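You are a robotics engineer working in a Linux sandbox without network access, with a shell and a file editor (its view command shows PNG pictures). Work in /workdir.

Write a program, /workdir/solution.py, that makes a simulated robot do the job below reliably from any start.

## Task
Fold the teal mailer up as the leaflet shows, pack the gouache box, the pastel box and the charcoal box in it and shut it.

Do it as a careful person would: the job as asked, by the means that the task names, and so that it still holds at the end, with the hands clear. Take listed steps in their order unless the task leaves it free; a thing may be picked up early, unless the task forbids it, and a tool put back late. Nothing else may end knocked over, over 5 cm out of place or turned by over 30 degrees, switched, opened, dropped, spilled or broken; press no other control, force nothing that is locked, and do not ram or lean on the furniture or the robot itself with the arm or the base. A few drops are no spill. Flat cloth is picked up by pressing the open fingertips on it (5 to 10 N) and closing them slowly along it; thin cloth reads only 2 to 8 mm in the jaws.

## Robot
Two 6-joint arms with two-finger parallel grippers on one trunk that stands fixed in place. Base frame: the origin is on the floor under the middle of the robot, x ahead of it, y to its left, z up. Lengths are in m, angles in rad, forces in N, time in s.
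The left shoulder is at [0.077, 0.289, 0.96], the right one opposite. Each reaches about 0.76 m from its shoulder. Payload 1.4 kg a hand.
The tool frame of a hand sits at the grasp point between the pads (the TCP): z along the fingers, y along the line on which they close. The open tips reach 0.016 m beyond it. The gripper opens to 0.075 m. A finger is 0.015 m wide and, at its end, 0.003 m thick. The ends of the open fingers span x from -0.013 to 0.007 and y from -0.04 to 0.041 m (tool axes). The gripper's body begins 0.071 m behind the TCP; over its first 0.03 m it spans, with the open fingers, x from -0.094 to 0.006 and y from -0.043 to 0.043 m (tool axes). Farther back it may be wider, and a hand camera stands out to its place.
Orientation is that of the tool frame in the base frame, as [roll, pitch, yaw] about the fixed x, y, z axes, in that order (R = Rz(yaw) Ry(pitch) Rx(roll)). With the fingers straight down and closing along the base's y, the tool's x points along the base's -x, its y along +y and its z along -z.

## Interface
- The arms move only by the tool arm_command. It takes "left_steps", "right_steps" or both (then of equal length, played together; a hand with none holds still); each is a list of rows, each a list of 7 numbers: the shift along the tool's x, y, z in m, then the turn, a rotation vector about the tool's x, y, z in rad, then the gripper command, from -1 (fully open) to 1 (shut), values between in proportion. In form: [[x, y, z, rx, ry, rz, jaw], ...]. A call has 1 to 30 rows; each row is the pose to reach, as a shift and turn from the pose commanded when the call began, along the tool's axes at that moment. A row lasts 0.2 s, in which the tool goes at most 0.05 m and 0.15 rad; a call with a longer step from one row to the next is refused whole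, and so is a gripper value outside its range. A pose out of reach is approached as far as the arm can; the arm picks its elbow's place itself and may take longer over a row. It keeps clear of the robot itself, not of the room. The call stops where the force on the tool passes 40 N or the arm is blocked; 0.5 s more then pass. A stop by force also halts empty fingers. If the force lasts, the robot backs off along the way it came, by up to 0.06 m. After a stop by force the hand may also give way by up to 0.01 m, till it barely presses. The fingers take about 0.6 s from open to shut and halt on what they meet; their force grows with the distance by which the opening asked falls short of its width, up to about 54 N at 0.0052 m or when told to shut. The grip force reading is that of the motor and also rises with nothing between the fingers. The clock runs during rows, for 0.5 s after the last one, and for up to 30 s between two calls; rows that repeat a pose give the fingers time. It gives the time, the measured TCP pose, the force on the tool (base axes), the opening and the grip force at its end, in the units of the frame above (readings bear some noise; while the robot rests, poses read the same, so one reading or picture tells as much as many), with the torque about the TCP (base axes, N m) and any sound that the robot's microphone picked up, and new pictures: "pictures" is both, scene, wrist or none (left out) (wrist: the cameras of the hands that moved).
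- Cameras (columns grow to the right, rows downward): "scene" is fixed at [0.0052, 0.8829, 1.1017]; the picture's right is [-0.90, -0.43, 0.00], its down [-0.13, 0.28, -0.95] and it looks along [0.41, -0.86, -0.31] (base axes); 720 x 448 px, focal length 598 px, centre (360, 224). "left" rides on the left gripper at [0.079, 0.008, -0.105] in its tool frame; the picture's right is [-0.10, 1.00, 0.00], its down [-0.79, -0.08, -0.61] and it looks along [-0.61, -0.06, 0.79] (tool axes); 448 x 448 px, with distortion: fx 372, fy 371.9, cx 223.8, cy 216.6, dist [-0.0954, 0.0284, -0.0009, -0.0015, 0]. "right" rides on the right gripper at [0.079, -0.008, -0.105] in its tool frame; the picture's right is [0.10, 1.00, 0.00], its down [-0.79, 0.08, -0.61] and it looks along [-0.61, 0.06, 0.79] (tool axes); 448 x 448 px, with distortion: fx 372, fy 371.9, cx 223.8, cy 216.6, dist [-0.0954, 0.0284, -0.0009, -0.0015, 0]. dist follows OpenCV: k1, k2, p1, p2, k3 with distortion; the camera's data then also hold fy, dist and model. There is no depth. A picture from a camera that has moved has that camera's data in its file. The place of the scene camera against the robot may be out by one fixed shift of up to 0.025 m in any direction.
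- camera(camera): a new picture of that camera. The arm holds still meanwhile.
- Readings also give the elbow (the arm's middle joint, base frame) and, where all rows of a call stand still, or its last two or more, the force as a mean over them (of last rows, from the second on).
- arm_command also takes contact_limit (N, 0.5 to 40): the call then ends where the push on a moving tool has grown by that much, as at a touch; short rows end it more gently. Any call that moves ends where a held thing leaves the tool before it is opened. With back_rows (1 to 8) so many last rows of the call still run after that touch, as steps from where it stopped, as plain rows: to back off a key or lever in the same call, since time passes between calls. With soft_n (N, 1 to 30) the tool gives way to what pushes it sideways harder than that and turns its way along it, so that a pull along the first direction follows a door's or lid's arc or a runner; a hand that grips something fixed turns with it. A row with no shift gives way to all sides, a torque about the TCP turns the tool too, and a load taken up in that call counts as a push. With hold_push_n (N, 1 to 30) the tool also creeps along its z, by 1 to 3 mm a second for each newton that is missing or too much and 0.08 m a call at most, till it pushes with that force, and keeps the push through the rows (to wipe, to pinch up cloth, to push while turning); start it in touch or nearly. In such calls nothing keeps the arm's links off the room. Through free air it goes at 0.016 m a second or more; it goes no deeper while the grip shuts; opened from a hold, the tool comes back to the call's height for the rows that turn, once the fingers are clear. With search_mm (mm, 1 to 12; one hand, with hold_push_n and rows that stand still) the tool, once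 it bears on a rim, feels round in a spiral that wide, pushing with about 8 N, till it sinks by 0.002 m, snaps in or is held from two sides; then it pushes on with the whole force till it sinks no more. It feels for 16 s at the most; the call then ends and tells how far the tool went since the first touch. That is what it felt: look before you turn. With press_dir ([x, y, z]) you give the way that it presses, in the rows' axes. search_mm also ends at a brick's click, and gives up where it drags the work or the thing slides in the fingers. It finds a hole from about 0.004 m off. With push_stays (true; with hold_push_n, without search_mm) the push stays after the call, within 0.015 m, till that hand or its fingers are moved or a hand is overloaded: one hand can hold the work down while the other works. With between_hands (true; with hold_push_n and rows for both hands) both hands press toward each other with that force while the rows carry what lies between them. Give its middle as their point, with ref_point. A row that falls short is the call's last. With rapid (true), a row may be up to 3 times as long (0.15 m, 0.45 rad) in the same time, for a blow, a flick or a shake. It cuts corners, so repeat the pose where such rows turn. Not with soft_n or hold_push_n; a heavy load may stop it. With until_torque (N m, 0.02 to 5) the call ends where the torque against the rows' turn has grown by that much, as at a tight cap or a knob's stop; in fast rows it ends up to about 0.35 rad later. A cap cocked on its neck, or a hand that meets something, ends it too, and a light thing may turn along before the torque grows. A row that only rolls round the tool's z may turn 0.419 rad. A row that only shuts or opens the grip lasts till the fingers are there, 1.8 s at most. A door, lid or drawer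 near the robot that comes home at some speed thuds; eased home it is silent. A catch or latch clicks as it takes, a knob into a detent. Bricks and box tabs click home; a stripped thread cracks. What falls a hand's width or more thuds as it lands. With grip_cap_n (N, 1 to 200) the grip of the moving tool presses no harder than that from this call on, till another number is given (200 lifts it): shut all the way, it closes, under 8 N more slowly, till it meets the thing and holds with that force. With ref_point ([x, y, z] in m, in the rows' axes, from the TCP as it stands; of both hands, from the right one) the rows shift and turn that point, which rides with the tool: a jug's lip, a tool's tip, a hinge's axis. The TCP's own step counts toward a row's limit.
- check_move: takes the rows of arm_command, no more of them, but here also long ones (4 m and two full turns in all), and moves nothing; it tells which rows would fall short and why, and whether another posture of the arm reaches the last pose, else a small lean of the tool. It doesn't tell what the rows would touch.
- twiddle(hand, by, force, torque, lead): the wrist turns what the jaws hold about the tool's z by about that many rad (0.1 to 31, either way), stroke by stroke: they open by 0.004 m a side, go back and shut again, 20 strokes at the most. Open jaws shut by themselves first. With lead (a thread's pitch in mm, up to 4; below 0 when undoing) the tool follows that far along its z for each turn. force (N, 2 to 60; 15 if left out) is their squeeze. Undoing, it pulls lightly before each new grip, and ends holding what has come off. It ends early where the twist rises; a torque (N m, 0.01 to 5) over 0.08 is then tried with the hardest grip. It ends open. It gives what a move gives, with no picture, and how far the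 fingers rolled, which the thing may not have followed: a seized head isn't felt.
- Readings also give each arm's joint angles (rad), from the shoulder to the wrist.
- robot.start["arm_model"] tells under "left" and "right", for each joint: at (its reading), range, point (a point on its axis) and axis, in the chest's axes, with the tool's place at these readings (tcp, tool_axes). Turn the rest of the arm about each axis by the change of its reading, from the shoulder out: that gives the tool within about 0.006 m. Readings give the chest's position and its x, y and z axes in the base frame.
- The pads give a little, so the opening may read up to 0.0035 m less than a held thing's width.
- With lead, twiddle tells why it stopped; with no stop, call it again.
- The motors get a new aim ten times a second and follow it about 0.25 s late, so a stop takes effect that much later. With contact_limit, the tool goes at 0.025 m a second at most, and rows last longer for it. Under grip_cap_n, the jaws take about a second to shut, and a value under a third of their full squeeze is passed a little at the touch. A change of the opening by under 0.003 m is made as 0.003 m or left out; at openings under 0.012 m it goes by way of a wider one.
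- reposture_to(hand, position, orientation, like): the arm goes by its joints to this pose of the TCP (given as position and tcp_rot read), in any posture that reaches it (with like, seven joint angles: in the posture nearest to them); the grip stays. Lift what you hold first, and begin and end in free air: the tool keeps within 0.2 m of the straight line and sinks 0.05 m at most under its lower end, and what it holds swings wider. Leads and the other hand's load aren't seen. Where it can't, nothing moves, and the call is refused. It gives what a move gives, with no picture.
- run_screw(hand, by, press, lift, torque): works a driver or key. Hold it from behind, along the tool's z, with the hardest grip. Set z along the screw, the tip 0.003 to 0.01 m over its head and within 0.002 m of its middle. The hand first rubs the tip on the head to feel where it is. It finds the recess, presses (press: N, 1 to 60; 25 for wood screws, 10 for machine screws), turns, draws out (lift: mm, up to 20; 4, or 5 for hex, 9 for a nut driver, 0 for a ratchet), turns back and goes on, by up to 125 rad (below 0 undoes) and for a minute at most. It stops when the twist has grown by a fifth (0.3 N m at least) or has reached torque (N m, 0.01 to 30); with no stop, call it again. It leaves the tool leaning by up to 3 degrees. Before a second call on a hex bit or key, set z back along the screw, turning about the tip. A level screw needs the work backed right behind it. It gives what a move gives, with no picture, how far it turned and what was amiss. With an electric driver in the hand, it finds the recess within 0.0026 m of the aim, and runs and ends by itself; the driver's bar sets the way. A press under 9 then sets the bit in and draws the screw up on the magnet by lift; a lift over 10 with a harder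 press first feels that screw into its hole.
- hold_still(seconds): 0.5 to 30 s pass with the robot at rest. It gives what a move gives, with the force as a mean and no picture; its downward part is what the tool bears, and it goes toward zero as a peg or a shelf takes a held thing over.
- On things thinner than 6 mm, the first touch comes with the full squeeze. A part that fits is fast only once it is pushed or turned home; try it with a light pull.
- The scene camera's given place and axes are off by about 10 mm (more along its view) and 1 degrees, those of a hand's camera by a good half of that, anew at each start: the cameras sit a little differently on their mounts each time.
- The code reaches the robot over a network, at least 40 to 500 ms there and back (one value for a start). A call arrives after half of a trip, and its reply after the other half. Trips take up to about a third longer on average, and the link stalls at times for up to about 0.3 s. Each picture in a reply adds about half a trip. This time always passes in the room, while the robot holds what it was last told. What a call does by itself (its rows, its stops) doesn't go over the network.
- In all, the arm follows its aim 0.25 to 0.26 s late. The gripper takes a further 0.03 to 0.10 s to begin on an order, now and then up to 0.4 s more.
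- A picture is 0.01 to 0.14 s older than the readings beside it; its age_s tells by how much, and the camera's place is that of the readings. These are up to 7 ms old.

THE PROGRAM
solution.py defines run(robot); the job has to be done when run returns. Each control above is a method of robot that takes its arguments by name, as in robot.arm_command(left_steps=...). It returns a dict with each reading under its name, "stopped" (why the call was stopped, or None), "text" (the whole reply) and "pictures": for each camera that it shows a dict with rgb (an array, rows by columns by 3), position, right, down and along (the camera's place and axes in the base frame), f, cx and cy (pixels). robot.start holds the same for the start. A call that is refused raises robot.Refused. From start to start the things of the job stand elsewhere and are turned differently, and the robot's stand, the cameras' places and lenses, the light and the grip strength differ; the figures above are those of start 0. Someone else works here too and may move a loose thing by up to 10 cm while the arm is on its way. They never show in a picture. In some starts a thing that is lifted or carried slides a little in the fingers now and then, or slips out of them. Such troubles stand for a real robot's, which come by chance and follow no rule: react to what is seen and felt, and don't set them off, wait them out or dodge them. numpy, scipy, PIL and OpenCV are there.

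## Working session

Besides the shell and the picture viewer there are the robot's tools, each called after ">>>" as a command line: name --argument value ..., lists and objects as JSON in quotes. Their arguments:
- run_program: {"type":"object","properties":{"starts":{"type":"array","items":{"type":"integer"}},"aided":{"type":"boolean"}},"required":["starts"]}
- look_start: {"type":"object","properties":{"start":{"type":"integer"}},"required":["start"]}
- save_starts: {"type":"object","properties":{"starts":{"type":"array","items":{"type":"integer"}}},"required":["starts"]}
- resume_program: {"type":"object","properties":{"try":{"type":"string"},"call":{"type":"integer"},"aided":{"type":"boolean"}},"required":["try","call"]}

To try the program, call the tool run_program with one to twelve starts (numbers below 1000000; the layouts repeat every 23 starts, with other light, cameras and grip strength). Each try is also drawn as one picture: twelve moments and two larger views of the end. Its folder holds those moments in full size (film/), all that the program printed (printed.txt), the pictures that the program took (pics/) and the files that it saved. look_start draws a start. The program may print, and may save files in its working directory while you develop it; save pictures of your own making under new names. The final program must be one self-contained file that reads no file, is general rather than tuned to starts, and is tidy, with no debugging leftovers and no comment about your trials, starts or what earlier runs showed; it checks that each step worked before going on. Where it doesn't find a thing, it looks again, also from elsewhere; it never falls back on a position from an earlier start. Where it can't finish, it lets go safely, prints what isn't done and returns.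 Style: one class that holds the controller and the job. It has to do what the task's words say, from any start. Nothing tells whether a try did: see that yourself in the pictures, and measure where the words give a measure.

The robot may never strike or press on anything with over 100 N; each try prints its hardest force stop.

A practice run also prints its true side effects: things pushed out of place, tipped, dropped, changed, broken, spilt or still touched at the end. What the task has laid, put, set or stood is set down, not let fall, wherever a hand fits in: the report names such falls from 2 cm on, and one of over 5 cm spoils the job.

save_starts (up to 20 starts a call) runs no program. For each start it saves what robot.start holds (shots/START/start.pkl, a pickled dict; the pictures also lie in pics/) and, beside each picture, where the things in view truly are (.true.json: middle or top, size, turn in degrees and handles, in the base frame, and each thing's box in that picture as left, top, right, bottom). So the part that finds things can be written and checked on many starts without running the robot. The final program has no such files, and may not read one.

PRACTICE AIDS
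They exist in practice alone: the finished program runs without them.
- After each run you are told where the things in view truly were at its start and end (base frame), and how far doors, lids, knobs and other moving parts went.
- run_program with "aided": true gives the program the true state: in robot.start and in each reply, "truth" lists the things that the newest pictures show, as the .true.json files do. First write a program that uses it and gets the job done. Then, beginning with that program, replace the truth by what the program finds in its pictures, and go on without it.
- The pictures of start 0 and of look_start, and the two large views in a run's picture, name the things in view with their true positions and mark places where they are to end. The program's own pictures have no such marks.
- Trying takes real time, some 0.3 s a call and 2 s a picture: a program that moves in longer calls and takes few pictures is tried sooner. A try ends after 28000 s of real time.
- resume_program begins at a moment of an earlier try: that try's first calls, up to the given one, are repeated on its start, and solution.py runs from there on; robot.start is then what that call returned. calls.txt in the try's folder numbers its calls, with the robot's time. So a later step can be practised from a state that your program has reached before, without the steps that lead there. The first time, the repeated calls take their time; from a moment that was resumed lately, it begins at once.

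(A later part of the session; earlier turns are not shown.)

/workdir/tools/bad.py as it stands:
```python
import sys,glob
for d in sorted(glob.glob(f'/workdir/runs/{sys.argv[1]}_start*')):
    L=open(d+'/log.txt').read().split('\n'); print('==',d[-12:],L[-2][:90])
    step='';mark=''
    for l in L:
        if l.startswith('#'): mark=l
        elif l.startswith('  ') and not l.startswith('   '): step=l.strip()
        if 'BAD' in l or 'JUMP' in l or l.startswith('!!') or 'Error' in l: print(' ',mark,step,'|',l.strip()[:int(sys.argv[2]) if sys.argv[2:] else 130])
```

>>> run_program --starts '[10,21,15,2,20,18,6,8]' --aided true

```text
start 10: the program ran to its end; ended at 1619 s after 1132 calls; force stops 0; side effects: none; picture: runs/075_start10/film.png
truly, at the start (base frame, m): teal mailer middle [0.301, 0.126, 0.742], turned -23.0 degrees; gouache box middle [0.662, -0.037, 0.748], turned 129.0 degrees; teal mailer inside top [0.302, 0.13, 0.743], turned -23.0 degrees; pastel box middle [0.489, -0.151, 0.748], turned 118.0 degrees; charcoal box middle [0.578, -0.074, 0.748], turned -34.0 degrees; teal mailer right front ear middle [0.377, -0.005, 0.742], turned to -0.0 degrees (shut 90.0, open 0.0); teal mailer back wall middle [0.336, 0.211, 0.742], turned to 0.0 degrees (shut 90.0, open 0.0); teal mailer front wall middle [0.265, 0.041, 0.742], turned to -0.0 degrees (shut 90.0, open 0.0); teal mailer right outer wall middle [0.422, 0.075, 0.742], turned to 0.0 degrees (shut 90.0, open 0.0); teal mailer left outer wall middle [0.179, 0.177, 0.742], turned to 0.0 degrees (shut 90.0, open 0.0); teal mailer right back ear middle [0.448, 0.163, 0.742], turned to -0.0 degrees (shut 90.0, open 0.0); teal mailer left back ear middle [0.224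, 0.257, 0.742], turned to -0.0 degrees (shut 90.0, open 0.0); teal mailer left front ear middle [0.153, 0.089, 0.742], turned to -0.0 degrees (shut 90.0, open 0.0); teal mailer right wall top middle [0.456, 0.061, 0.742], turned to -0.0 degrees (shut 90.0, open 0.0); teal mailer left wall top middle [0.145, 0.191, 0.742], turned to -0.0 degrees (shut 90.0, open 0.0); teal mailer lid middle [0.372, 0.295, 0.742], turned to -0.0 degrees (shut 90.0, open 0.0)
truly, at the end (base frame, m): teal mailer middle [0.374, 0.041, 0.741], turned 1.0 degrees; gouache box middle [0.558, -0.318, 0.748], turned 132.0 degrees; teal mailer inside top [0.374, 0.045, 0.743], turned 1.0 degrees; pastel box middle [0.603, -0.212, 0.748], turned -174.0 degrees; charcoal box middle [0.697, -0.123, 0.748], turned 13.0 degrees; teal mailer left lid wing middle [0.258, 0.223, 0.742], turned to 0.2 degrees (shut 90.0, open 0.0); teal mailer tuck flap middle [0.369, 0.311, 0.748], turned to 12.8 degrees (shut 90.0, open 0.0); teal mailer lid middle [0.37, 0.225, 0.742], turned to 0.0 degrees (shut 90.0, open 0.0); teal mailer left back ear middle [0.251, 0.13, 0.742], turned to 0.3 degrees (shut 90.0, open 0.0); teal mailer back wall middle [0.372, 0.134, 0.741], turned to -0.0 degrees (shut 90.0, open 0.0); teal mailer right lid wing middle [0.482, 0.227, 0.742], turned to 0.4 degrees (shut 90.0, open 0.0); teal mailer left front ear middle [0.254, -0.025, 0.773], turned to -5.3 degrees (shut 90.0, open 0.0); teal mailer left outer wall middle [0.242, 0.039, 0.742], turned to 0.0 degrees (shut 90.0, open 0.0); teal mailer left wall top middle [0.205, 0.038, 0.742], turned to 0.0 degrees (shut 90.0, open 0.0); teal mailer left inner wall middle [0.169, 0.038, 0.742], turned to -0.0 degrees (shut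 90.0, open 0.0); teal mailer front wall middle [0.375, -0.02, 0.775], turned to 85.5 degrees (shut 90.0, open 0.0)
truly, parts that move: teal mailer right front ear turns from 90 (shut) to 0 (open) degrees: -0 at the start, -18.4 to 0.1 on the way, -5.3 at the end; teal mailer back wall turns from 90 (shut) to 0 (open) degrees: 0 at the start, -0.1 to 0.8 on the way, -0 at the end; teal mailer front wall turns from 90 (shut) to 0 (open) degrees: -0 at the start, -0.1 to 143.4 on the way, 85.5 at the end; teal mailer right outer wall turns from 90 (shut) to 0 (open) degrees: 0 at the start, 0 to 0.4 on the way, -0 at the end; teal mailer left outer wall turns from 90 (shut) to 0 (open) degrees: 0 at the start, 0 to 0.5 on the way, 0 at the end; teal mailer right back ear turns from 90 (shut) to 0 (open) degrees: -0 at the start, -0 to 0.3 on the way, 0.3 at the end; teal mailer left back ear turns from 90 (shut) to 0 (open) degrees: -0 at the start, -0 to 0.3 on the way, 0.3 at the end; teal mailer left front ear turns from 90 (shut) to 0 (open) degrees: -0 at the start, -18.4 to -0 on the way, -5.3 at the end

start 21: the program ran to its end; ended at 1708 s after 1338 calls; force stops 1, the hardest at 40 N; side effects: none; picture: runs/075_start21/film.png
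truly, at the start (base frame, m): teal mailer middle [0.324, 0.179, 0.741], turned -33.0 degrees; gouache box middle [0.571, -0.037, 0.748], turned -87.0 degrees; teal mailer inside top [0.327, 0.182, 0.743], turned -33.0 degrees; pastel box middle [0.441, -0.158, 0.748], turned -40.0 degrees; charcoal box middle [0.469, -0.063, 0.748], turned -43.0 degrees; teal mailer back wall middle [0.375, 0.257, 0.741], turned to -0.0 degrees (shut 90.0, open 0.0); teal mailer left back ear middle [0.272, 0.322, 0.741], turned to 0.0 degrees (shut 90.0, open 0.0); teal mailer left outer wall middle [0.214, 0.251, 0.741], turned to -0.0 degrees (shut 90.0, open 0.0); teal mailer front wall middle [0.274, 0.102, 0.741], turned to 0.0 degrees (shut 90.0, open 0.0); teal mailer right front ear middle [0.376, 0.037, 0.741], turned to -0.0 degrees (shut 90.0, open 0.0); teal mailer lid middle [0.424, 0.333, 0.741], turned to -0.0 degrees (shut 90.0, open 0.0); teal mailer right back ear middle [0.476, 0.189, 0.741], turned to 0.0 degrees (shut 90.0, open 0.0); teal mailer left wall top middle [0.183, 0.271, 0.741], turned to 0.0 degrees (shut 90.0, open 0.0); teal mailer right outer wall middle [0.435, 0.107, 0.741], turned to -0.0 degrees (shut 90.0, open 0.0); teal mailer left front ear middle [0.173, 0.169, 0.741], turned to -0.0 degrees (shut 90.0, open 0.0); teal mailer left lid wing middle [0.331, 0.394, 0.741], turned to 0.0 degrees (shut 90.0, open 0.0)
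truly, at the end (base frame, m): teal mailer middle [0.412, 0.025, 0.741], turned -102.0 degrees; teal mailer left wall top middle [0.431, 0.118, 0.808], turned to 93.1 degrees (shut 90.0, open 0.0); teal mailer right wall top middle [0.392, -0.069, 0.808], turned to 91.1 degrees (shut 90.0, open 0.0); teal mailer left outer wall middle [0.432, 0.121, 0.775], turned to 89.6 degrees (shut 90.0, open 0.0); teal mailer left inner wall middle [0.43, 0.114, 0.775], turned to 86.3 degrees (shut 90.0, open 0.0); teal mailer right outer wall middle [0.391, -0.072, 0.775], turned to 89.6 degrees (shut 90.0, open 0.0); teal mailer right inner wall middle [0.393, -0.065, 0.775], turned to 88.3 degrees (shut 90.0, open 0.0); teal mailer right lid wing middle [0.395, -0.059, 0.781], turned to 94.4 degrees (shut 90.0, open 0.0); teal mailer front wall middle [0.354, 0.037, 0.775], turned to 89.3 degrees (shut 90.0, open 0.0); teal mailer lid middle [0.412, 0.025, 0.806], turned to 91.4 degrees (shut 90.0, open 0.0); teal mailer back wall middle [0.469, 0.013, 0.775], turned to 90.9 degrees (shut 90.0, open 0.0)
truly, parts that move: teal mailer back wall turns from 90 (shut) to 0 (open) degrees: -0 at the start, -0.2 to 143 on the way, 90.9 at the end; teal mailer left back ear turns from 90 (shut) to 0 (open) degrees: 0 at the start, -14.6 to 154.9 on the way, 89.5 at the end; teal mailer left outer wall turns from 90 (shut) to 0 (open) degrees: -0 at the start, -0.2 to 90.4 on the way, 89.6 at the end; teal mailer front wall turns from 90 (shut) to 0 (open) degrees: 0 at the start, 0 to 147.1 on the way, 89.3 at the end; teal mailer right front ear turns from 90 (shut) to 0 (open) degrees: -0 at the start, -25.4 to 155.6 on the way, 89.5 at the end; teal mailer lid turns from 90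 (shut) to 0 (open) degrees: -0 at the start, -36.5 to 91.4 on the way, 91.4 at the end; teal mailer right back ear turns from 90 (shut) to 0 (open) degrees: 0 at the start, -14.6 to 140.9 on the way, 89.5 at the end; teal mailer left wall top turns from 90 (shut) to 0 (open) degrees: 0 at the start, 0 to 99.6 on the way, 93.1 at the end

start 15: the program ran to its end; ended at 1572 s after 1416 calls; force stops 0; side effects: none; picture: runs/075_start15/film.png
truly, at the start (base frame, m): teal mailer middle [0.327, 0.127, 0.741], turned -24.0 degrees; gouache box middle [0.72, -0.096, 0.748], turned 29.0 degrees; teal mailer inside top [0.328, 0.13, 0.743], turned -24.0 degrees; pastel box middle [0.565, -0.22, 0.748], turned -52.0 degrees; charcoal box middle [0.579, -0.085, 0.748], turned 129.0 degrees; teal mailer front wall middle [0.29, 0.042, 0.741], turned to 0.0 degrees (shut 90.0, open 0.0); teal mailer back wall middle [0.364, 0.212, 0.741], turned to -0.0 degrees (shut 90.0, open 0.0); teal mailer left outer wall middle [0.206, 0.18, 0.741], turned to -0.0 degrees (shut 90.0, open 0.0); teal mailer right outer wall middle [0.448, 0.074, 0.741], turned to -0.0 degrees (shut 90.0, open 0.0); teal mailer left front ear middle [0.179, 0.092, 0.741], turned to -0.0 degrees (shut 90.0, open 0.0); teal mailer right front ear middle [0.401, -0.005, 0.741], turned to -0.0 degrees (shut 90.0, open 0.0); teal mailer left back ear middle [0.252, 0.259, 0.741], turned to 0.0 degrees (shut 90.0, open 0.0); teal mailer right back ear middle [0.474, 0.162, 0.741], turned to 0.0 degrees (shut 90.0, open 0.0); teal mailer left wall top middle [0.172, 0.195, 0.741], turned to 0.0 degrees (shut 90.0, open 0.0); teal mailer right wall top middle [0.481, 0.059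, 0.741], turned to 0.0 degrees (shut 90.0, open 0.0); teal mailer lid middle [0.4, 0.295, 0.741], turned to -0.0 degrees (shut 90.0, open 0.0)
truly, at the end (base frame, m): teal mailer middle [0.409, 0.028, 0.741], turned -101.0 degrees; teal mailer left wall top middle [0.426, 0.122, 0.809], turned to 89.1 degrees (shut 90.0, open 0.0); teal mailer right wall top middle [0.391, -0.065, 0.808], turned to 91.7 degrees (shut 90.0, open 0.0); teal mailer left outer wall middle [0.427, 0.125, 0.775], turned to 89.6 degrees (shut 90.0, open 0.0); teal mailer left inner wall middle [0.425, 0.118, 0.776], turned to 90.3 degrees (shut 90.0, open 0.0); teal mailer right outer wall middle [0.39, -0.068, 0.775], turned to 89.6 degrees (shut 90.0, open 0.0); teal mailer right inner wall middle [0.392, -0.061, 0.775], turned to 87.7 degrees (shut 90.0, open 0.0); teal mailer right lid wing middle [0.394, -0.057, 0.781], turned to 90.8 degrees (shut 90.0, open 0.0); orange triangle middle [0.109, 0.506, 0.752], turned 45.0 degrees; teal mailer front wall middle [0.35, 0.039, 0.775], turned to 89.4 degrees (shut 90.0, open 0.0); teal mailer tuck flap middle [0.353, 0.039, 0.774], turned to 88.1 degrees (shut 90.0, open 0.0); teal mailer lid middle [0.409, 0.028, 0.806], turned to 91.5 degrees (shut 90.0, open 0.0); teal mailer back wall middle [0.466, 0.018, 0.775], turned to 90.8 degrees (shut 90.0, open 0.0)
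truly, parts that move: teal mailer front wall turns from 90 (shut) to 0 (open) degrees: 0 at the start, 0 to 148.2 on the way, 89.4 at the end; teal mailer back wall turns from 90 (shut) to 0 (open) degrees: -0 at the start, -0.6 to 143 on the way, 90.8 at the end; teal mailer left outer wall turns from 90 (shut) to 0 (open) degrees: -0 at the start, -0.1 to 90.4 on the way, 89.6 at the end; teal mailer right outer wall turns from 90 (shut) to 0 (open) degrees: -0 at the start, -0 to 90.4 on the way, 89.6 at the end; teal mailer left front ear turns from 90 (shut) to 0 (open) degrees: -0 at the start, -27.8 to 151.3 on the way, 89.5 at the end; teal mailer right front ear turns from 90 (shut) to 0 (open) degrees: -0 at the start, -27.8 to 158.9 on the way, 89.5 at the end; teal mailer left back ear turns from 90 (shut) to 0 (open) degrees: 0 at the start, -14.4 to 147.4 on the way, 89.5 at the end; teal mailer right back ear turns from 90 (shut) to 0 (open) degrees: 0 at the start, -14.4 to 140 on the way, 89.5 at the end

start 2: the program ran to its end; ended at 1292 s after 1205 calls; force stops 1, the hardest at 40 N; side effects: none; picture: runs/075_start2/film.png
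truly, at the start (base frame, m): teal mailer middle [0.304, 0.169, 0.741], turned -104.0 degrees; gouache box middle [0.481, -0.074, 0.748], turned 156.0 degrees; teal mailer inside top [0.308, 0.168, 0.743], turned -104.0 degrees; pastel box middle [0.271, -0.153, 0.748], turned -83.0 degrees; charcoal box middle [0.423, -0.208, 0.748], turned 47.0 degrees; teal mailer right outer wall middle [0.274, 0.041, 0.741], turned to -0.0 degrees (shut 90.0, open 0.0); teal mailer back wall middle [0.395, 0.147, 0.741], turned to -0.0 degrees (shut 90.0, open 0.0); teal mailer right back ear middle [0.365, 0.03, 0.741], turned to 0.0 degrees (shut 90.0, open 0.0); teal mailer right inner wall middle [0.256, -0.03, 0.741], turned to 0.0 degrees (shut 90.0, open 0.0); teal mailer front wall middle [0.215, 0.191, 0.741], turned to 0.0 degrees (shut 90.0, open 0.0); teal mailer right wall top middle [0.265, 0.005, 0.741], turned to 0.0 degrees (shut 90.0, open 0.0); teal mailer right front ear middle [0.187, 0.072, 0.741], turned to -0.0 degrees (shut 90.0, open 0.0); teal mailer lid middle [0.483, 0.126, 0.741], turned to -0.0 degrees (shut 90.0, open 0.0); teal mailer right lid wing middle [0.457, 0.017, 0.741], turned to 0.0 degrees (shut 90.0, open 0.0); teal mailer left outer wall middle [0.335, 0.297, 0.741], turned to -0.0 degrees (shut 90.0, open 0.0); teal mailer left back ear middle [0.421, 0.266, 0.741], turned to 0.0 degrees (shut 90.0, open 0.0)
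truly, at the end (base frame, m): teal mailer middle [0.42, 0.03, 0.741], turned -101.0 degrees; charcoal box middle [0.422, 0.027, 0.785], turned 78.0 degrees; teal mailer left wall top middle [0.439, 0.123, 0.808], turned to 93.2 degrees (shut 90.0, open 0.0); teal mailer right wall top middle [0.401, -0.064, 0.809], turned to 90.3 degrees (shut 90.0, open 0.0); teal mailer left outer wall middle [0.439, 0.126, 0.775], turned to 89.6 degrees (shut 90.0, open 0.0); teal mailer left lid wing middle [0.438, 0.114, 0.781], turned to 92.4 degrees (shut 90.0, open 0.0); teal mailer right outer wall middle [0.401, -0.067, 0.775], turned to 89.6 degrees (shut 90.0, open 0.0); teal mailer right inner wall middle [0.402, -0.06, 0.775], turned to 89.1 degrees (shut 90.0, open 0.0); teal mailer right lid wing middle [0.404, -0.054, 0.781], turned to 95.1 degrees (shut 90.0, open 0.0); teal mailer front wall middle [0.362, 0.041, 0.775], turned to 89.3 degrees (shut 90.0, open 0.0); teal mailer tuck flap middle [0.365, 0.041, 0.774], turned to 88.4 degrees (shut 90.0, open 0.0); teal mailer lid middle [0.42, 0.03, 0.806], turned to 91.2 degrees (shut 90.0, open 0.0); leaflet middle [0.644, -0.228, 0.873], turned -90.0 degrees; teal mailer back wall middle [0.477, 0.018, 0.775], turned to 91.1 degrees (shut 90.0, open 0.0)
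truly, parts that move: teal mailer right outer wall turns from 90 (shut) to 0 (open) degrees: -0 at the start, -0 to 90.4 on the way, 89.6 at the end; teal mailer back wall turns from 90 (shut) to 0 (open) degrees: -0 at the start, -0.1 to 145.1 on the way, 91.1 at the end; teal mailer right back ear turns from 90 (shut) to 0 (open) degrees: 0 at the start, -20.1 to 140 on the way, 89.5 at the end; teal mailer right inner wall turns from 90 (shut) to 0 (open) degrees: 0 at the start, -0.1 to 108.9 on the way, 89.1 at the end; teal mailer front wall turns from 90 (shut) to 0 (open) degrees: 0 at the start, 0 to 146.7 on the way, 89.3 at the end; teal mailer right wall top turns from 90 (shut) to 0 (open) degrees: 0 at the start, -0.1 to 98.6 on the way, 90.3 at the end; teal mailer right front ear turns from 90 (shut) to 0 (open) degrees: -0 at the start, -24.2 to 156.3 on the way, 89.5 at the end; teal mailer lid turns from 90 (shut) to 0 (open) degrees: -0 at the start, -37.3 to 91.2 on the way, 91.2 at the end

start 20: the program ran to its end; ended at 1160 s after 1209 calls; force stops 0; side effects: none; picture: runs/075_start20/film.png
truly, at the start (base frame, m): teal mailer middle [0.344, 0.182, 0.741], turned -86.0 degrees; gouache box middle [0.486, -0.192, 0.748], turned 172.0 degrees; teal mailer inside top [0.348, 0.183, 0.743], turned -86.0 degrees; pastel box middle [0.305, -0.193, 0.748], turned -2.0 degrees; charcoal box middle [0.395, -0.244, 0.748], turned -97.0 degrees; teal mailer right outer wall middle [0.354, 0.051, 0.741], turned to -0.0 degrees (shut 90.0, open 0.0); teal mailer right front ear middle [0.262, 0.055, 0.741], turned to -0.0 degrees (shut 90.0, open 0.0); teal mailer front wall middle [0.252, 0.176, 0.741], turned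 to -0.0 degrees (shut 90.0, open 0.0); teal mailer right inner wall middle [0.359, -0.022, 0.741], turned to 0.0 degrees (shut 90.0, open 0.0); teal mailer right wall top middle [0.356, 0.014, 0.741], turned to 0.0 degrees (shut 90.0, open 0.0); teal mailer right back ear middle [0.444, 0.068, 0.741], turned to 0.0 degrees (shut 90.0, open 0.0); teal mailer back wall middle [0.436, 0.189, 0.741], turned to -0.0 degrees (shut 90.0, open 0.0); teal mailer left front ear middle [0.244, 0.297, 0.741], turned to -0.0 degrees (shut 90.0, open 0.0); teal mailer left outer wall middle [0.335, 0.314, 0.741], turned to -0.0 degrees (shut 90.0, open 0.0); teal mailer right lid wing middle [0.535, 0.084, 0.741], turned to 0.0 degrees (shut 90.0, open 0.0); teal mailer left back ear middle [0.426, 0.31, 0.741], turned to 0.0 degrees (shut 90.0, open 0.0)
truly, at the end (base frame, m): teal mailer middle [0.418, 0.022, 0.741], turned -104.0 degrees; charcoal box middle [0.42, 0.02, 0.785], turned 75.0 degrees; teal mailer left wall top middle [0.441, 0.114, 0.808], turned to 93.2 degrees (shut 90.0, open 0.0); teal mailer right wall top middle [0.394, -0.07, 0.808], turned to 90.8 degrees (shut 90.0, open 0.0); teal mailer left outer wall middle [0.442, 0.117, 0.775], turned to 89.6 degrees (shut 90.0, open 0.0); teal mailer left lid wing middle [0.44, 0.105, 0.781], turned to 92.1 degrees (shut 90.0, open 0.0); teal mailer left inner wall middle [0.44, 0.111, 0.775], turned to 86.1 degrees (shut 90.0, open 0.0); teal mailer right outer wall middle [0.394, -0.074, 0.775], turned to 89.6 degrees (shut 90.0, open 0.0); teal mailer right inner wall middle [0.395, -0.067, 0.775], turned to 88.6 degrees (shut 90.0, open 0.0); teal mailer right lid wing middle [0.398, -0.061, 0.781], turned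 to 93.5 degrees (shut 90.0, open 0.0); teal mailer front wall middle [0.36, 0.037, 0.775], turned to 89.3 degrees (shut 90.0, open 0.0); teal mailer tuck flap middle [0.363, 0.036, 0.774], turned to 88.3 degrees (shut 90.0, open 0.0); teal mailer lid middle [0.418, 0.022, 0.806], turned to 91.3 degrees (shut 90.0, open 0.0); violet segment middle [0.309, 0.579, 0.752], turned -101.0 degrees; green segment middle [0.379, 0.579, 0.752], turned 94.0 degrees; teal mailer back wall middle [0.474, 0.008, 0.775], turned to 91.0 degrees (shut 90.0, open 0.0)
truly, parts that move: teal mailer right outer wall turns from 90 (shut) to 0 (open) degrees: -0 at the start, -0 to 90.4 on the way, 89.6 at the end; teal mailer right front ear turns from 90 (shut) to 0 (open) degrees: -0 at the start, -27.8 to 152.7 on the way, 89.5 at the end; teal mailer front wall turns from 90 (shut) to 0 (open) degrees: -0 at the start, -0 to 148.2 on the way, 89.3 at the end; teal mailer right inner wall turns from 90 (shut) to 0 (open) degrees: 0 at the start, -0.1 to 110.8 on the way, 88.6 at the end; teal mailer right wall top turns from 90 (shut) to 0 (open) degrees: 0 at the start, -0.2 to 98.6 on the way, 90.8 at the end; teal mailer right back ear turns from 90 (shut) to 0 (open) degrees: 0 at the start, -19 to 143.6 on the way, 89.5 at the end; teal mailer back wall turns from 90 (shut) to 0 (open) degrees: -0 at the start, -0 to 144.7 on the way, 91 at the end; teal mailer left front ear turns from 90 (shut) to 0 (open) degrees: -0 at the start, -27.8 to 151.9 on the way, 89.5 at the end

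start 18: the program ran to its end; ended at 1228 s after 1203 calls; force stops 1, the hardest at 40 N; side effects: none; picture: runs/075_start18/film.png
truly, at the start (base frame, m): teal mailer middle [0.328, 0.04, 0.741], turned -63.0 degrees; gouache box middle [0.447, -0.325, 0.748], turned -38.0 degrees; teal mailer inside top [0.332, 0.042, 0.743], turned -63.0 degrees; pastel box middle [0.322, -0.321, 0.748], turned 6.0 degrees; charcoal box middle [0.405, -0.192, 0.751], turned 28.0 degrees; teal mailer front wall middle [0.246, -0.001, 0.741], turned to 0.0 degrees (shut 90.0, open 0.0); teal mailer right front ear middle [0.301, -0.109, 0.741], turned to -0.0 degrees (shut 90.0, open 0.0); teal mailer right inner wall middle [0.42, -0.144, 0.741], turned to -0.0 degrees (shut 90.0, open 0.0); teal mailer left front ear middle [0.192, 0.108, 0.741], turned to -0.0 degrees (shut 90.0, open 0.0); teal mailer right wall top middle [0.404, -0.111, 0.742], turned to -0.0 degrees (shut 90.0, open 0.0); teal mailer left outer wall middle [0.269, 0.158, 0.741], turned to -0.0 degrees (shut 90.0, open 0.0); teal mailer right outer wall middle [0.387, -0.078, 0.742], turned to 0.0 degrees (shut 90.0, open 0.0); teal mailer back wall middle [0.411, 0.081, 0.741], turned to -0.0 degrees (shut 90.0, open 0.0); teal mailer left wall top middle [0.253, 0.191, 0.741], turned to 0.0 degrees (shut 90.0, open 0.0); teal mailer left back ear middle [0.355, 0.189, 0.741], turned to 0.0 degrees (shut 90.0, open 0.0); teal mailer left inner wall middle [0.236, 0.223, 0.741], turned to 0.0 degrees (shut 90.0, open 0.0)
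truly, at the end (base frame, m): teal mailer middle [0.395, 0.042, 0.741], turned -102.0 degrees; teal mailer left wall top middle [0.415, 0.135, 0.808], turned to 93.1 degrees (shut 90.0, open 0.0); teal mailer left outer wall middle [0.416, 0.138, 0.775], turned to 89.6 degrees (shut 90.0, open 0.0); teal mailer left lid wing middle [0.415, 0.126, 0.781], turned to 91.0 degrees (shut 90.0, open 0.0); teal mailer right wall top middle [0.374, -0.051, 0.808], turned to 91.2 degrees (shut 90.0, open 0.0); teal mailer front wall middle [0.337, 0.055, 0.775], turned to 89.4 degrees (shut 90.0, open 0.0); teal mailer tuck flap middle [0.34, 0.054, 0.774], turned to 88.1 degrees (shut 90.0, open 0.0); teal mailer lid middle [0.395, 0.042, 0.806], turned to 91.5 degrees (shut 90.0, open 0.0); teal mailer right outer wall middle [0.373, -0.054, 0.775], turned to 89.6 degrees (shut 90.0, open 0.0); teal mailer right inner wall middle [0.375, -0.047, 0.775], turned to 88.2 degrees (shut 90.0, open 0.0); teal mailer right lid wing middle [0.377, -0.041, 0.781], turned to 94.0 degrees (shut 90.0, open 0.0); teal mailer right back ear middle [0.405, -0.058, 0.773], turned to 89.5 degrees (shut 90.0, open 0.0); teal mailer back wall middle [0.452, 0.03, 0.775], turned to 90.8 degrees (shut 90.0, open 0.0); leaflet middle [0.631, -0.275, 0.873], turned -90.0 degrees
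truly, parts that move: teal mailer front wall turns from 90 (shut) to 0 (open) degrees: 0 at the start, -0.1 to 147.7 on the way, 89.4 at the end; teal mailer right front ear turns from 90 (shut) to 0 (open) degrees: -0 at the start, -27.5 to 158.3 on the way, 89.5 at the end; teal mailer right inner wall turns from 90 (shut) to 0 (open) degrees: -0 at the start, -0.1 to 109 on the way, 88.2 at the end; teal mailer left front ear turns from 90 (shut) to 0 (open) degrees: -0 at the start, -27.5 to 154.5 on the way, 89.5 at the end; teal mailer right wall top turns from 90 (shut) to 0 (open) degrees: -0 at the start, -0.1 to 99.8 on the way, 91.2 at the end; teal mailer left outer wall turns from 90 (shut) to 0 (open) degrees: -0 at the start, -0 to 90.4 on the way, 89.6 at the end; teal mailer right outer wall turns from 90 (shut) to 0 (open) degrees: 0 at the start, -0.1 to 90.4 on the way, 89.6 at the end; teal mailer back wall turns from 90 (shut) to 0 (open) degrees: -0 at the start, -0.1 to 146.5 on the way, 90.8 at the end

start 6: the program ran to its end; ended at 1325 s after 1210 calls; force stops 1, the hardest at 40 N; side effects: none; picture: runs/075_start6/film.png
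truly, at the start (base frame, m): teal mailer middle [0.363, 0.122, 0.742], turned -106.0 degrees; gouache box middle [0.48, -0.296, 0.748], turned -166.0 degrees; teal mailer inside top [0.367, 0.121, 0.743], turned -106.0 degrees; pastel box middle [0.272, -0.235, 0.748], turned -3.0 degrees; charcoal box middle [0.279, -0.379, 0.748], turned -112.0 degrees; teal mailer right front ear middle [0.241, 0.032, 0.742], turned to -0.0 degrees (shut 90.0, open 0.0); teal mailer right outer wall middle [0.326, -0.004, 0.742], turned to 0.0 degrees (shut 90.0, open 0.0); teal mailer right wall top middle [0.315, -0.04, 0.742], turned to -0.0 degrees (shut 90.0, open 0.0); teal mailer right inner wall middle [0.305, -0.074, 0.742], turned to -0.0 degrees (shut 90.0, open 0.0); teal mailer front wall middle [0.275, 0.148, 0.742], turned to -0.0 degrees (shut 90.0, open 0.0); teal mailer right back ear middle [0.416, -0.02, 0.742], turned to -0.0 degrees (shut 90.0, open 0.0); teal mailer back wall middle [0.452, 0.096, 0.742], turned to 0.0 degrees (shut 90.0, open 0.0); teal mailer right lid wing middle [0.508, -0.037, 0.742], turned to -0.0 degrees (shut 90.0, open 0.0); teal mailer left front ear middle [0.31, 0.264, 0.742], turned to -0.0 degrees (shut 90.0, open 0.0); teal mailer left outer wall middle [0.4, 0.249, 0.742], turned to 0.0 degrees (shut 90.0, open 0.0); teal mailer lid middle [0.539, 0.071, 0.742], turned to -0.0 degrees (shut 90.0, open 0.0)
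truly, at the end (base frame, m): teal mailer middle [0.41, 0.024, 0.741], turned -103.0 degrees; violet segment middle [0.259, 0.479, 0.752], turned -101.0 degrees; green segment middle [0.329, 0.479, 0.752], turned 94.0 degrees; teal mailer left wall top middle [0.431, 0.117, 0.808], turned to 93.2 degrees (shut 90.0, open 0.0); teal mailer right wall top middle [0.389, -0.069, 0.808], turned to 91.7 degrees (shut 90.0, open 0.0); teal mailer left outer wall middle [0.432, 0.12, 0.775], turned to 89.6 degrees (shut 90.0, open 0.0); teal mailer left lid wing middle [0.43, 0.108, 0.781], turned to 91.7 degrees (shut 90.0, open 0.0); teal mailer left inner wall middle [0.43, 0.113, 0.775], turned to 86.1 degrees (shut 90.0, open 0.0); teal mailer right outer wall middle [0.388, -0.072, 0.775], turned to 89.6 degrees (shut 90.0, open 0.0); teal mailer right inner wall middle [0.389, -0.065, 0.775], turned to 87.7 degrees (shut 90.0, open 0.0); teal mailer right lid wing middle [0.392, -0.059, 0.781], turned to 94.0 degrees (shut 90.0, open 0.0); orange triangle middle [0.435, 0.481, 0.752], turned 0.0 degrees; teal mailer front wall middle [0.352, 0.037, 0.775], turned to 89.4 degrees (shut 90.0, open 0.0); teal mailer tuck flap middle [0.355, 0.037, 0.774], turned to 88.1 degrees (shut 90.0, open 0.0); vermilion segment middle [0.261, 0.567, 0.753], turned 79.0 degrees; teal mailer lid middle [0.41, 0.024, 0.806], turned to 91.5 degrees (shut 90.0, open 0.0)
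truly, parts that move: teal mailer right front ear turns from 90 (shut) to 0 (open) degrees: -0 at the start, -27.8 to 149.4 on the way, 89.5 at the end; teal mailer right outer wall turns from 90 (shut) to 0 (open) degrees: 0 at the start, 0 to 90.4 on the way, 89.6 at the end; teal mailer right wall top turns from 90 (shut) to 0 (open) degrees: -0 at the start, -0.2 to 99.5 on the way, 91.7 at the end; teal mailer right inner wall turns from 90 (shut) to 0 (open) degrees: -0 at the start, -0.1 to 111 on the way, 87.7 at the end; teal mailer front wall turns from 90 (shut) to 0 (open) degrees: -0 at the start, -0 to 148.2 on the way, 89.4 at the end; teal mailer right back ear turns from 90 (shut) to 0 (open) degrees: -0 at the start, -8.4 to 142.8 on the way, 89.5 at the end; teal mailer back wall turns from 90 (shut) to 0 (open) degrees: 0 at the start, -0.1 to 140.1 on the way, 90.8 at the end; teal mailer right lid wing turns from 90 (shut) to 0 (open) degrees: -0 at the start, -0 to 161.9 on the way, 94 at the end

start 8: the program ran to its end; ended at 1527 s after 1316 calls; force stops 0; side effects: none; picture: runs/075_start8/film.png
truly, at the start (base frame, m): teal mailer middle [0.422, 0.113, 0.741], turned -79.0 degrees; gouache box middle [0.428, -0.331, 0.748], turned 81.0 degrees; teal mailer inside top [0.426, 0.113, 0.743], turned -79.0 degrees; pastel box middle [0.306, -0.126, 0.748], turned -78.0 degrees; charcoal box middle [0.499, -0.209, 0.748], turned 49.0 degrees; teal mailer front wall middle [0.331, 0.096, 0.741], turned to 0.0 degrees (shut 90.0, open 0.0); teal mailer right front ear middle [0.354, -0.023, 0.741], turned to -0.0 degrees (shut 90.0, open 0.0); teal mailer left front ear middle [0.31, 0.215, 0.741], turned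 to -0.0 degrees (shut 90.0, open 0.0); teal mailer right outer wall middle [0.446, -0.017, 0.741], turned to -0.0 degrees (shut 90.0, open 0.0); teal mailer left outer wall middle [0.397, 0.242, 0.741], turned to -0.0 degrees (shut 90.0, open 0.0); teal mailer right wall top middle [0.453, -0.053, 0.741], turned to 0.0 degrees (shut 90.0, open 0.0); teal mailer back wall middle [0.513, 0.13, 0.741], turned to -0.0 degrees (shut 90.0, open 0.0); teal mailer left wall top middle [0.391, 0.279, 0.741], turned to 0.0 degrees (shut 90.0, open 0.0); teal mailer right inner wall middle [0.459, -0.089, 0.741], turned to 0.0 degrees (shut 90.0, open 0.0); teal mailer right back ear middle [0.534, 0.01, 0.741], turned to 0.0 degrees (shut 90.0, open 0.0); teal mailer left back ear middle [0.489, 0.249, 0.741], turned to 0.0 degrees (shut 90.0, open 0.0)
truly, at the end (base frame, m): teal mailer middle [0.431, 0.024, 0.741], turned -101.0 degrees; charcoal box middle [0.433, 0.026, 0.785], turned 78.0 degrees; teal mailer left wall top middle [0.45, 0.117, 0.808], turned to 91.6 degrees (shut 90.0, open 0.0); teal mailer right wall top middle [0.413, -0.07, 0.808], turned to 90.8 degrees (shut 90.0, open 0.0); teal mailer left outer wall middle [0.451, 0.12, 0.775], turned to 89.6 degrees (shut 90.0, open 0.0); violet segment middle [0.309, 0.529, 0.752], turned -101.0 degrees; teal mailer right outer wall middle [0.412, -0.073, 0.775], turned to 89.6 degrees (shut 90.0, open 0.0); teal mailer right inner wall middle [0.413, -0.066, 0.775], turned to 88.6 degrees (shut 90.0, open 0.0); teal mailer right lid wing middle [0.416, -0.058, 0.781], turned to 97.8 degrees (shut 90.0, open 0.0); green segment middle [0.379, 0.529, 0.752], turned 94.0 degrees; teal mailer front wall middle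 [0.373, 0.035, 0.775], turned to 89.3 degrees (shut 90.0, open 0.0); teal mailer tuck flap middle [0.376, 0.035, 0.774], turned to 88.4 degrees (shut 90.0, open 0.0); teal mailer lid middle [0.432, 0.024, 0.806], turned to 91.3 degrees (shut 90.0, open 0.0); orange triangle middle [0.485, 0.531, 0.752], turned 0.0 degrees; vermilion segment middle [0.311, 0.617, 0.753], turned 79.0 degrees; red segment middle [0.379, 0.617, 0.752], turned 93.0 degrees
truly, parts that move: teal mailer front wall turns from 90 (shut) to 0 (open) degrees: 0 at the start, 0 to 147.6 on the way, 89.3 at the end; teal mailer right front ear turns from 90 (shut) to 0 (open) degrees: -0 at the start, -27.2 to 152.5 on the way, 89.5 at the end; teal mailer left front ear turns from 90 (shut) to 0 (open) degrees: -0 at the start, -27.2 to 152.5 on the way, 89.5 at the end; teal mailer right outer wall turns from 90 (shut) to 0 (open) degrees: -0 at the start, -0 to 90.4 on the way, 89.6 at the end; teal mailer left outer wall turns from 90 (shut) to 0 (open) degrees: -0 at the start, -0 to 90.4 on the way, 89.6 at the end; teal mailer right wall top turns from 90 (shut) to 0 (open) degrees: 0 at the start, -0.1 to 99.4 on the way, 90.8 at the end; teal mailer back wall turns from 90 (shut) to 0 (open) degrees: -0 at the start, -0 to 143.3 on the way, 91 at the end; teal mailer left wall top turns from 90 (shut) to 0 (open) degrees: 0 at the start, -0.1 to 98.2 on the way, 91.6 at the end
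```

```bash
cd /workdir && cp -r fin fin_bak10 && python3 tools/bad.py 075 110 | grep -v -E 'JUMP (gouache|pastel|charcoal) box .*(carry|zzz)' | grep -v -E 'carry.*JUMP|raise_walls|^$' | cut -c1-170; grep -h -E 'calibration' runs/075*/log.txt | tr '\n' ' '; grep -B3 -E 'stop.*(40|force)' runs/075*/log.txt | cut -c6-150 | grep -v look | head -30
```

```text
== /075_start10 calls 658 robot time 1618.9 real 1166 done: ['clearing']
  #72 draw_near gouache | JUMP charcoal box 81 [-21. -12.   0.]
  #115 draw_near gouache | JUMP charcoal box 125 [-28. -39.   0.]
  #152 move_box gouache 45 | !! clearing: the gouache box has been moved
  #311 take_hold right front middle | !! front and back walls: the left hand has no hold on the front middle
  #311 take_hold right front middle | look 10 r3 m0.56 c0.91 @383,38,1 err -2,2,0 F=86(134) lfe=-4(-16) rfe=-4(-18) BAD
  #329 take_hold right front middle | !! front and back walls: the left hand has no hold on the front middle
  #329 take_hold right front middle | look 11 r3 m0.48 c0.91 @384,38,1 err -1,1,0 F=86(148) lfe=-4(-26) rfe=-4(-28) BAD
  #347 take_hold right front middle | !! front and back walls: the mailer has been moved
  #347 take_hold right front middle | look 12 r3 m0.56 c0.93 @385,37,1 err -0,0,-0 F=86(143) lfe=-4(-27) rfe=-4(-22) BAD
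  #360 take_hold right front middle | !! front and back walls: the mailer has been moved
  #360 take_hold right front middle | look 13 r4 m0.39 c0.84 @386,38,1 err 5,-19,5 F=86(146) lfe=-4(-28) rfe=-4(-22) BAD
  #379 take_hold right front middle | !! front and back walls: the mailer has been moved
  #379 take_hold right front middle | look 14 r3 m0.48 c0.88 @380,58,-3 err 3,-5,0 F=86(138) lfe=-4(-43) rfe=-4(-13) BAD
  #392 take_hold right front middle | !! front and back walls: the left hand has no hold on the front middle
  #392 take_hold right front middle | look 15 r3 m0.63 c0.93 @376,64,-4 err -1,1,-1 F=86(133) lfe=-4(-29) rt=0?(8) ri=-0?(6) rfe=-4(-15) BAD
  #411 take_hold right front middle | !! front and back walls: the left hand has no hold on the front middle
  #411 take_hold right front middle | look 16 r5 m0.56 c0.82 @376,63,-4 err -0,0,-1 F=86(131) lfe=-4(-14) rt=0(4) ri=-0(-5) BAD
  #433 take_hold right front middle | !! front and back walls: the left hand has no hold on the front middle
  #433 take_hold right front middle | look 17 r5 m0.53 c0.92 @377,62,-4 err 0,-1,-1 F=86(129) li=-0(-4) lfe=-4(-11) ri=-0(-4) BAD
  #454 take_hold right front middle | !! front and back walls: the left hand has no hold on the front middle
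  #454 take_hold right front middle | look 18 r5 m0.60 c0.94 @376,63,-4 err 2,5,1 F=68(146) lfe=-4(-13) rt=0(5) BAD
  #476 take_hold right front middle | !! front and back walls: the mailer has been moved
  #476 take_hold right front middle | look 19 r5 m0.66 c0.81 @374,48,-3 err -1,1,-0 F=68(111) lt=0(-4) lfe=-4(-8) BAD
  #494 take_hold right front middle | !! front and back walls: the left hand has no hold on the front middle
  #494 take_hold right front middle | look 20 r4 m0.49 c0.92 @375,47,-3 err 0,-0,-0 F=68(111) lfe=-4(-8) BAD
  #515 take_hold right front middle | !! front and back walls: the left hand has no hold on the front middle
  #515 take_hold right front middle | look 21 r5 m0.58 c0.93 @375,48,-3 err 0,0,-0 F=68(129) lfe=-4(-11) BAD
  #538 take_hold right front middle | !! front and back walls: the left hand has no hold on the front middle
  #629 take_hold right front middle | !! front and back walls: the left hand has no hold on the front middle
  #629 take_hold right front middle | look 27 r4 m0.60 c0.89 @380,42,1 err -1,1,-0 F=86(128) lfe=-5(-13) rfe=-5(3) BAD
  #647 take_hold right front middle | !! front and back walls: the left hand has no hold on the front middle
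  #647 take_hold right front middle | !! front and back walls: it does not come right; not done: front and back walls, right ears, left ears, right 
== /075_start15 calls 800 robot time 1572.0 real 1457 done: ['lid']
  #542 move_box charcoal 0 | !! charcoal box: the right hand cannot reach its aim
  #566 move_box charcoal 0 | !! charcoal box: the right hand cannot reach its aim
  #591 move_box charcoal 0 | !! charcoal box: the right hand cannot reach its aim
  #616 move_box charcoal 0 | !! charcoal box: the mailer has been moved
== /075_start18 calls 683 robot time 1227.7 real 1233 done: ['lid']
  #159 push left 0 | !! front and back walls: the left hand was stopped: stopped in row 1 (left hand): the force on the tool passed
== s/075_start2 calls 684 robot time 1292.3 real 1268 done: ['lid']
  #73 move_box gouache 45 | !! clearing: the right hand was stopped: stopped in row 2 (right hand): the force on the tool passed its limit
== /075_start20 calls 687 robot time 1160.0 real 1197 done: ['lid']
== /075_start21 calls 762 robot time 1707.8 real 1509 done: ['lid']
  #144 push left 0 | !! front and back walls: the left hand was stopped: stopped in row 1 (left hand): the force on the tool passed
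== s/075_start6 calls 693 robot time 1324.7 real 1310 done: ['lid']
  #120 push left 0 | !! front and back walls: the left hand was stopped: stopped in row 1 (left hand): the force on the tool passed
  #293 take_hold left front wall | look 13 l5 m0.64 c0.96 @444,59,-105 err 0,1,-0 lfe=92 lbe=81(147) BAD
  #336 lean_lid | JUMP teal mailer 349 [ 23. -15.   0.]
  #336 lean_lid | look 14 r8 m0.70 c0.96 @476,37,-86 err 1,2,0 B=92 L=-4 T=10 lbe=71(82) BAD
  #612 take_hold right front rim | look 24 r2 m0.53 c0.71 @413,42,-91 err 2,1,0 B=91 L=-1(8) T=63(123) BAD
  #630 carry left 2 | ~0.05 ~0.04   look 25 r2 m0.51 c0.74 @406,24,-103 err 1,2,0 L=-1(6) T=63(125) BAD
  #630 carry left 2 | look 26 r2 m0.56 c0.73 @406,23,-103 err 2,1,0 L=-1(5) T=63(125) BAD
  #630 carry left 2 | !! lid: the mailer has been moved
  #630 carry left 2 | look 27 r3 m0.40 c0.76 @406,24,-103 err 0,1,1 T=64(126) BAD
== s/075_start8 calls 750 robot time 1526.8 real 1468 done: ['lid']
  #361 fold_side right | look 13 r10 m0.44 c0.92 @441,96,-117 err -1,1,1 B=88 lbe=107(86) ro=46(49) rt=6(2) ri=1(6) rbe=89? BAD
  #413 fold_side right | look 14 r2 m0.33 c0.96 @444,96,-117 err -0,-0,0 tilt2 lbe=109(86) ro=90 rt=82(88) ri=98?(88) BAD
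  #413 press_side right | look 15 r2 m0.51 c0.93 @447,89,-115 err 2,3,0 tilt1 lbe=105(86) rt=94(90) ri=85?(90) BAD
  #545 move_box pastel | !! pastel box: the pastel box has been moved
  #630 take_hold right front rim | look 22 r5 m0.44 c0.78 @431,40,-94 err 2,1,0 rw=92(73) BAD
calibration [0.69 0.97] calibration [0.68 0.97] calibration [0.6  0.99] calibration [0.68 0.98] calibration [0.68 0.98] calibration [0.71 0.97] calibration [0.73 0.98] calibration [0.55 0.97] calibration [0.52 0.97] calibration [0.54 0.99] calibration [0.74 0.98] calibration [0.74 0.98] calibration [0.73 0.99] calibration [0.71 0.99] calibration [0.59 0.97] calibration [0.66 0.98] 075_start18/log.txt-#159
075_start18/log.txt-  push left 0
075_start18/log.txt:   stop 163 row 1 (left hand): the force on the tool passed its limit at 40 N (the readings are from a
075_start18/log.txt:!! front and back walls: the left hand was stopped: stopped in row 1 (left hand): the force on the tool passed its limit at 4

075_start2/log.txt-   gouache #32 s0.92 err -6,2,-1
075_start2/log.txt-  move_box gouache 45
075_start2/log.txt-   gouache #33 s0.90 err -5,1,-1
075_start2/log.txt:   stop 87 row 2 (right hand): the force on the tool passed its limit at 40 N (the readings are from 
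075_start2/log.txt:!! clearing: the right hand was stopped: stopped in row 2 (right hand): the force on the tool passed its limit at 40 N (the re

075_start21/log.txt-#144
075_start21/log.txt-  push left 0
075_start21/log.txt:   stop 148 row 1 (left hand): the force on the tool passed its limit at 40 N (the readings are from a
075_start21/log.txt:!! front and back walls: the left hand was stopped: stopped in row 1 (left hand): the force on the tool passed its limit at 4

075_start6/log.txt-#120
075_start6/log.txt-  push left 0
075_start6/log.txt:   stop 124 row 1 (left hand): the force on the tool passed its limit at 40 N (the readings are from a
075_start6/log.txt:!! front and back walls: the left hand was stopped: stopped in row 1 (left hand): the force on the tool passed its limit at 40

075_start6/log.txt-#379
075_start6/log.txt-  fold_side right
075_start6/log.txt:   stop 401 row 2 (right hand): the held thing left the tool
```

```bash
cd /workdir && grep -n -A22 'pinch_up front' runs/075_start10/log.txt | cut -c1-160 | head -40; tail -12 runs/075_start10/log.txt | cut -c1-200
```

```text
54:  pinch_up front
55-   glance #56 n93 m0.78 c0.99
56-   look 5 r2 m0.72 c0.98 @393,2,3 err -0,-0,0 F=10
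57-#240
58-  pinch_up tuck
59-   glance #59 n69 m0.75 c0.99
60-   look 6 l2 m0.74 c0.98 @392,4,3 err -0,-1,0 T=13
61-#257
62-  push left 0
63-   look 7 l1 m0.57 c0.96 @390,-2,3 err -1,-0,-0
64-#266
65-  raise_walls 
66-   glance #63 n59 m0.78 c1.00
67-   look 8 l2 m0.76 c0.97 @391,5,4 err -1,-0,-0 F=143 lfe=-16 rfe=-16
68-   stop 294 row 3 (left hand): the arm was blocked (forearm on something outside)
69-!! front and back walls: the left hand was stopped: stopped in row 3 (left hand): the arm was blocked (forearm on something outside); the commanded pose is n
70-   stop 296 row 6 (left hand): the arm was blocked
71-   look 9 r5 m0.55 c0.88 @384,36,1 err -1,-0,-0 F=86(134) lfe=-4(-16) rfe=-4(-18) BAD
72-#311
73-  take_hold right front middle
74-   glance #71 n64 m0.41 c0.70
75-!! front and back walls: the left hand has no hold on the front middle
76-   look 10 r3 m0.56 c0.91 @383,38,1 err -2,2,0 F=86(134) lfe=-4(-16) rfe=-4(-18) BAD
#629
  take_hold right front middle
   glance #150 n51 m0.42 c0.71
!! front and back walls: the left hand has no hold on the front middle
   look 27 r4 m0.60 c0.89 @380,42,1 err -1,1,-0 F=86(128) lfe=-5(-13) rfe=-5(3) BAD
#647
  take_hold right front middle
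   glance #155 n52 m0.45 c0.71
!! front and back walls: the left hand has no hold on the front middle
!! front and back walls: it does not come right; not done: front and back walls, right ears, left ears, right side wall, left side wall, gouache box, pastel box, charcoal box, left wing, right wing, t
END F=86 B=-0 L=0 T=13 lo=0 lt=0 li=-0 lfe=-5 lbe=0 lw=0 ro=-0 rt=0 ri=0 rfe=-5 rbe=0 rw=0
calls 658 robot time 1618.9 real 1166 done: ['clearing']
```

```bash
cd /workdir && cat fin/55_search.py; for p in 18:163 21:148 6:124 2:87; do s=${p%:*}; n=${p#*:}; grep -v check_move runs/075_start$s/calls.txt | grep -E '^[0-9]' | sed -n "$((n-3)),$((n+1))p" | cut -c1-150; echo; done
```

```text
    def corner_slopes(self, view, states):
        """Where all panels' corners lie for a camera, as x / z and y / z, for each of many states."""
        error = states[:, ARM[view.hand]] @ view.terms.T
        eye, eye_axes = view.place + error[:, 3:], turn(error[:, :3]) @ view.axes
        origin, axes = placed(states[:, PLACE])
        local = (panel_corners(states[:, ANGLES]) @ transposed(axes) + (origin - eye)[:, None]) @ eye_axes
        return local[..., :2] / np.maximum(local[..., 2:], 0.01)

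    def outline_scores(self, view, states, size=120, focal=90):
        """How much teal, less how much else, the mailer covers in a picture in each state; and all the teal there is."""
        steps = (np.arange(size) - size // 2) / focal
        px, seen = pixels(view, np.dstack([*np.meshgrid(steps, steps), np.ones((size, size))]))
        votes = cv2.blur(np.clip((view.teal - 0.28) * 10, -1, 1) * (view.hidden < 0.01), (3, 3))
        votes = sample(votes, px) * seen
        corners = np.round((self.corner_slopes(view, states) * focal + size // 2) * 16).astype(np.int32)
        scores = np.empty(len(states))
        for n, outlines in enumerate(zip(*np.split(corners, CORNER_ENDS, 1))):
            shape = np.zeros(votes.shape, np.uint8)
            for outline in outlines:
                cv2.fillConvexPoly(shape, outline, 1, shift=4)
            scores[n] = (votes * shape).sum()
        return scores, np.maximum(votes, 0).sum()

    def search(self, views):
        """The state, among the likely ones, in which the mailer's outline best matches the teal in the pictures."""
        values, vectors = np.linalg.eigh(self.P)
        steps = (vectors * np.sqrt(np.maximum(values, 0))).T
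        effects = []
        for view in views:
            px = self.corner_slopes(view, self.x + np.r_[0 * steps[:1], 0.01 * steps]) * view.focal
            weight = 100 / np.maximum(np.abs(px[0] / view.centre).max(1), 1) ** 4
            effects.append(((px[1:] - px[0]) * weight[:, None]).reshape(len(steps), -1))
        ways, strengths, _ = np.linalg.svd(np.hstack(effects), full_matrices=False)
        steps = ways[:, :np.clip((strengths > 10).sum(), 1, 14)].T @ steps
        random, best = np.random.default_rng(1), np.zeros((1, len(steps)))
        for count, spread in ((300, 1.3), (150, 0.6), (150, 0.35), (100, 0.2), (100, 0.1), (100, 0.05)):
            moves = random.normal(size=(count, len(steps))) * (random.random((count, len(steps))) < 0.5 + spread / 2)
            trials = np.r_[best, best.mean(0)[None], best[random.integers(len(best), size=count)] + spread * moves]
            scores = sum(self.outline_scores(view, self.x + trials @ steps)[0] for view in views)
            best = trials[np.argsort(6 * (trials ** 2).sum(1) - scores)[:10]]
        return self.x + best[0] @ steps

    def agreement(self, view, x):
        """How much the edges in a picture speak for a state."""
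        px, normal, _, _ = self.expected_edges(view, x)
        free, found, _ = teal_edges(view, px, normal, np.full(len(px), 3.0))
        return found.sum() - 0.33 * free.sum()

    def make_out(self, views):
        """The state that best explains some pictures: first by the outline, then crease by crease, then by all edges."""
        x = self.fit(views, self.search(views)).x
        for n in self.loose() * (2 if len(self.loose()) > 1 else 1):
            spread = math.sqrt(self.P[n, n])
            angles = np.r_[x[n], self.x[n] + np.arange(-min(3 * spread, 1.4), min(3 * spread, 1.4), 3 * DEG)]
            trials = np.where(np.arange(N_STATE) == n, angles[:, None], x)
            scores = sum(self.outline_scores(view, trials)[0] for view in views) / 12 - ((angles - self.x[n]) / spread) ** 2 / 2
            x = max((score + sum(self.agreement(view, trial) for view in views), k, trial)
                    for k, (score, trial) in enumerate(zip(scores, trials)) if score > scores.max() - 15)[2]
        return self.fit(views, x, (7, 4, 3, 3))

273 307.9 s arm_command
275 309.1 s arm_command
277 310.0 s arm_command
279 311.2 s arm_command
281 312.9 s arm_command

247 333.1 s arm_command
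249 334.7 s arm_command
251 336.1 s arm_command
253 337.6 s arm_command
255 339.2 s arm_command

200 257.1 s arm_command
202 258.4 s arm_command
204 259.4 s arm_command
206 260.7 s arm_command
208 262.6 s arm_command

134 146.7 s arm_command
136 148.1 s arm_command
138 149.6 s arm_command
140 150.7 s arm_command
142 152.1 s arm_command
```

```bash
cd /workdir && sed -n '/^#542/,/^#66/p' runs/075_start15/log.txt | cut -c1-140 | head -36; sed -n '/^#336/,/^#4[3-9]/p' runs/075_start8/log.txt | cut -c1-140 | head; sed -n '/^#293/,/^#379/p' runs/075_start6/log.txt | cut -c1-140
```

```text
#542
   charcoal #101 s0.79 err -1,-3,0
  move_box charcoal 0
   charcoal #102 s0.61 
!! charcoal box: the right hand cannot reach its aim
   look 18 r2 m0.59 c0.81 @435,0,-90 err 0,-0,-1
#566
   charcoal #105 s0.77 err 0,-3,-1
  move_box charcoal 0
   charcoal #106 s0.64 err 0,-2,0
!! charcoal box: the right hand cannot reach its aim
   look 19 r2 m0.63 c0.85 @435,-0,-90 err 0,-1,-0
#591
   charcoal #109 s0.83 err 0,-4,0
  move_box charcoal 0
   charcoal #110 s0.63 err -1,-2,0
!! charcoal box: the right hand cannot reach its aim
   look 20 r2 m0.55 c0.85 @433,-1,-90 err -1,-2,-0
#616
   charcoal #113 s0.72 err -1,-0,0
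  move_box charcoal 0
   charcoal #114 s0.70 err 0,-1,0
   glance #115 n30 m0.10 c0.38
!! charcoal box: the mailer has been moved
   look 21 r2 m0.57 c0.85 @434,-0,-90 err -1,-1,-1
#648
   charcoal #118 s0.74 err 1,-2,0
  move_box charcoal 0
   charcoal #119 s0.71 err 1,-1,0
   glance #120 n31 m0.23 c0.42
#667
#293
  fold_ears left
  take_hold left front wall
   glance #67 n125 m0.58 c0.96
   look 13 l5 m0.64 c0.96 @444,59,-105 err 0,1,-0 lfe=92 lbe=81(147) BAD
#336
  take_hold left front wall
  take_hold right back ear
  lean_lid 
   JUMP teal mailer 349 [ 23. -15.   0.]
   look 14 r8 m0.70 c0.96 @476,37,-86 err 1,2,0 B=92 L=-4 T=10 lbe=71(82) BAD
#368
  lean_lid 
   look 15 r2 m0.73 c0.97 @477,35,-86 err 2,0,-0 L=-16 lbe=71(81)
#379
```

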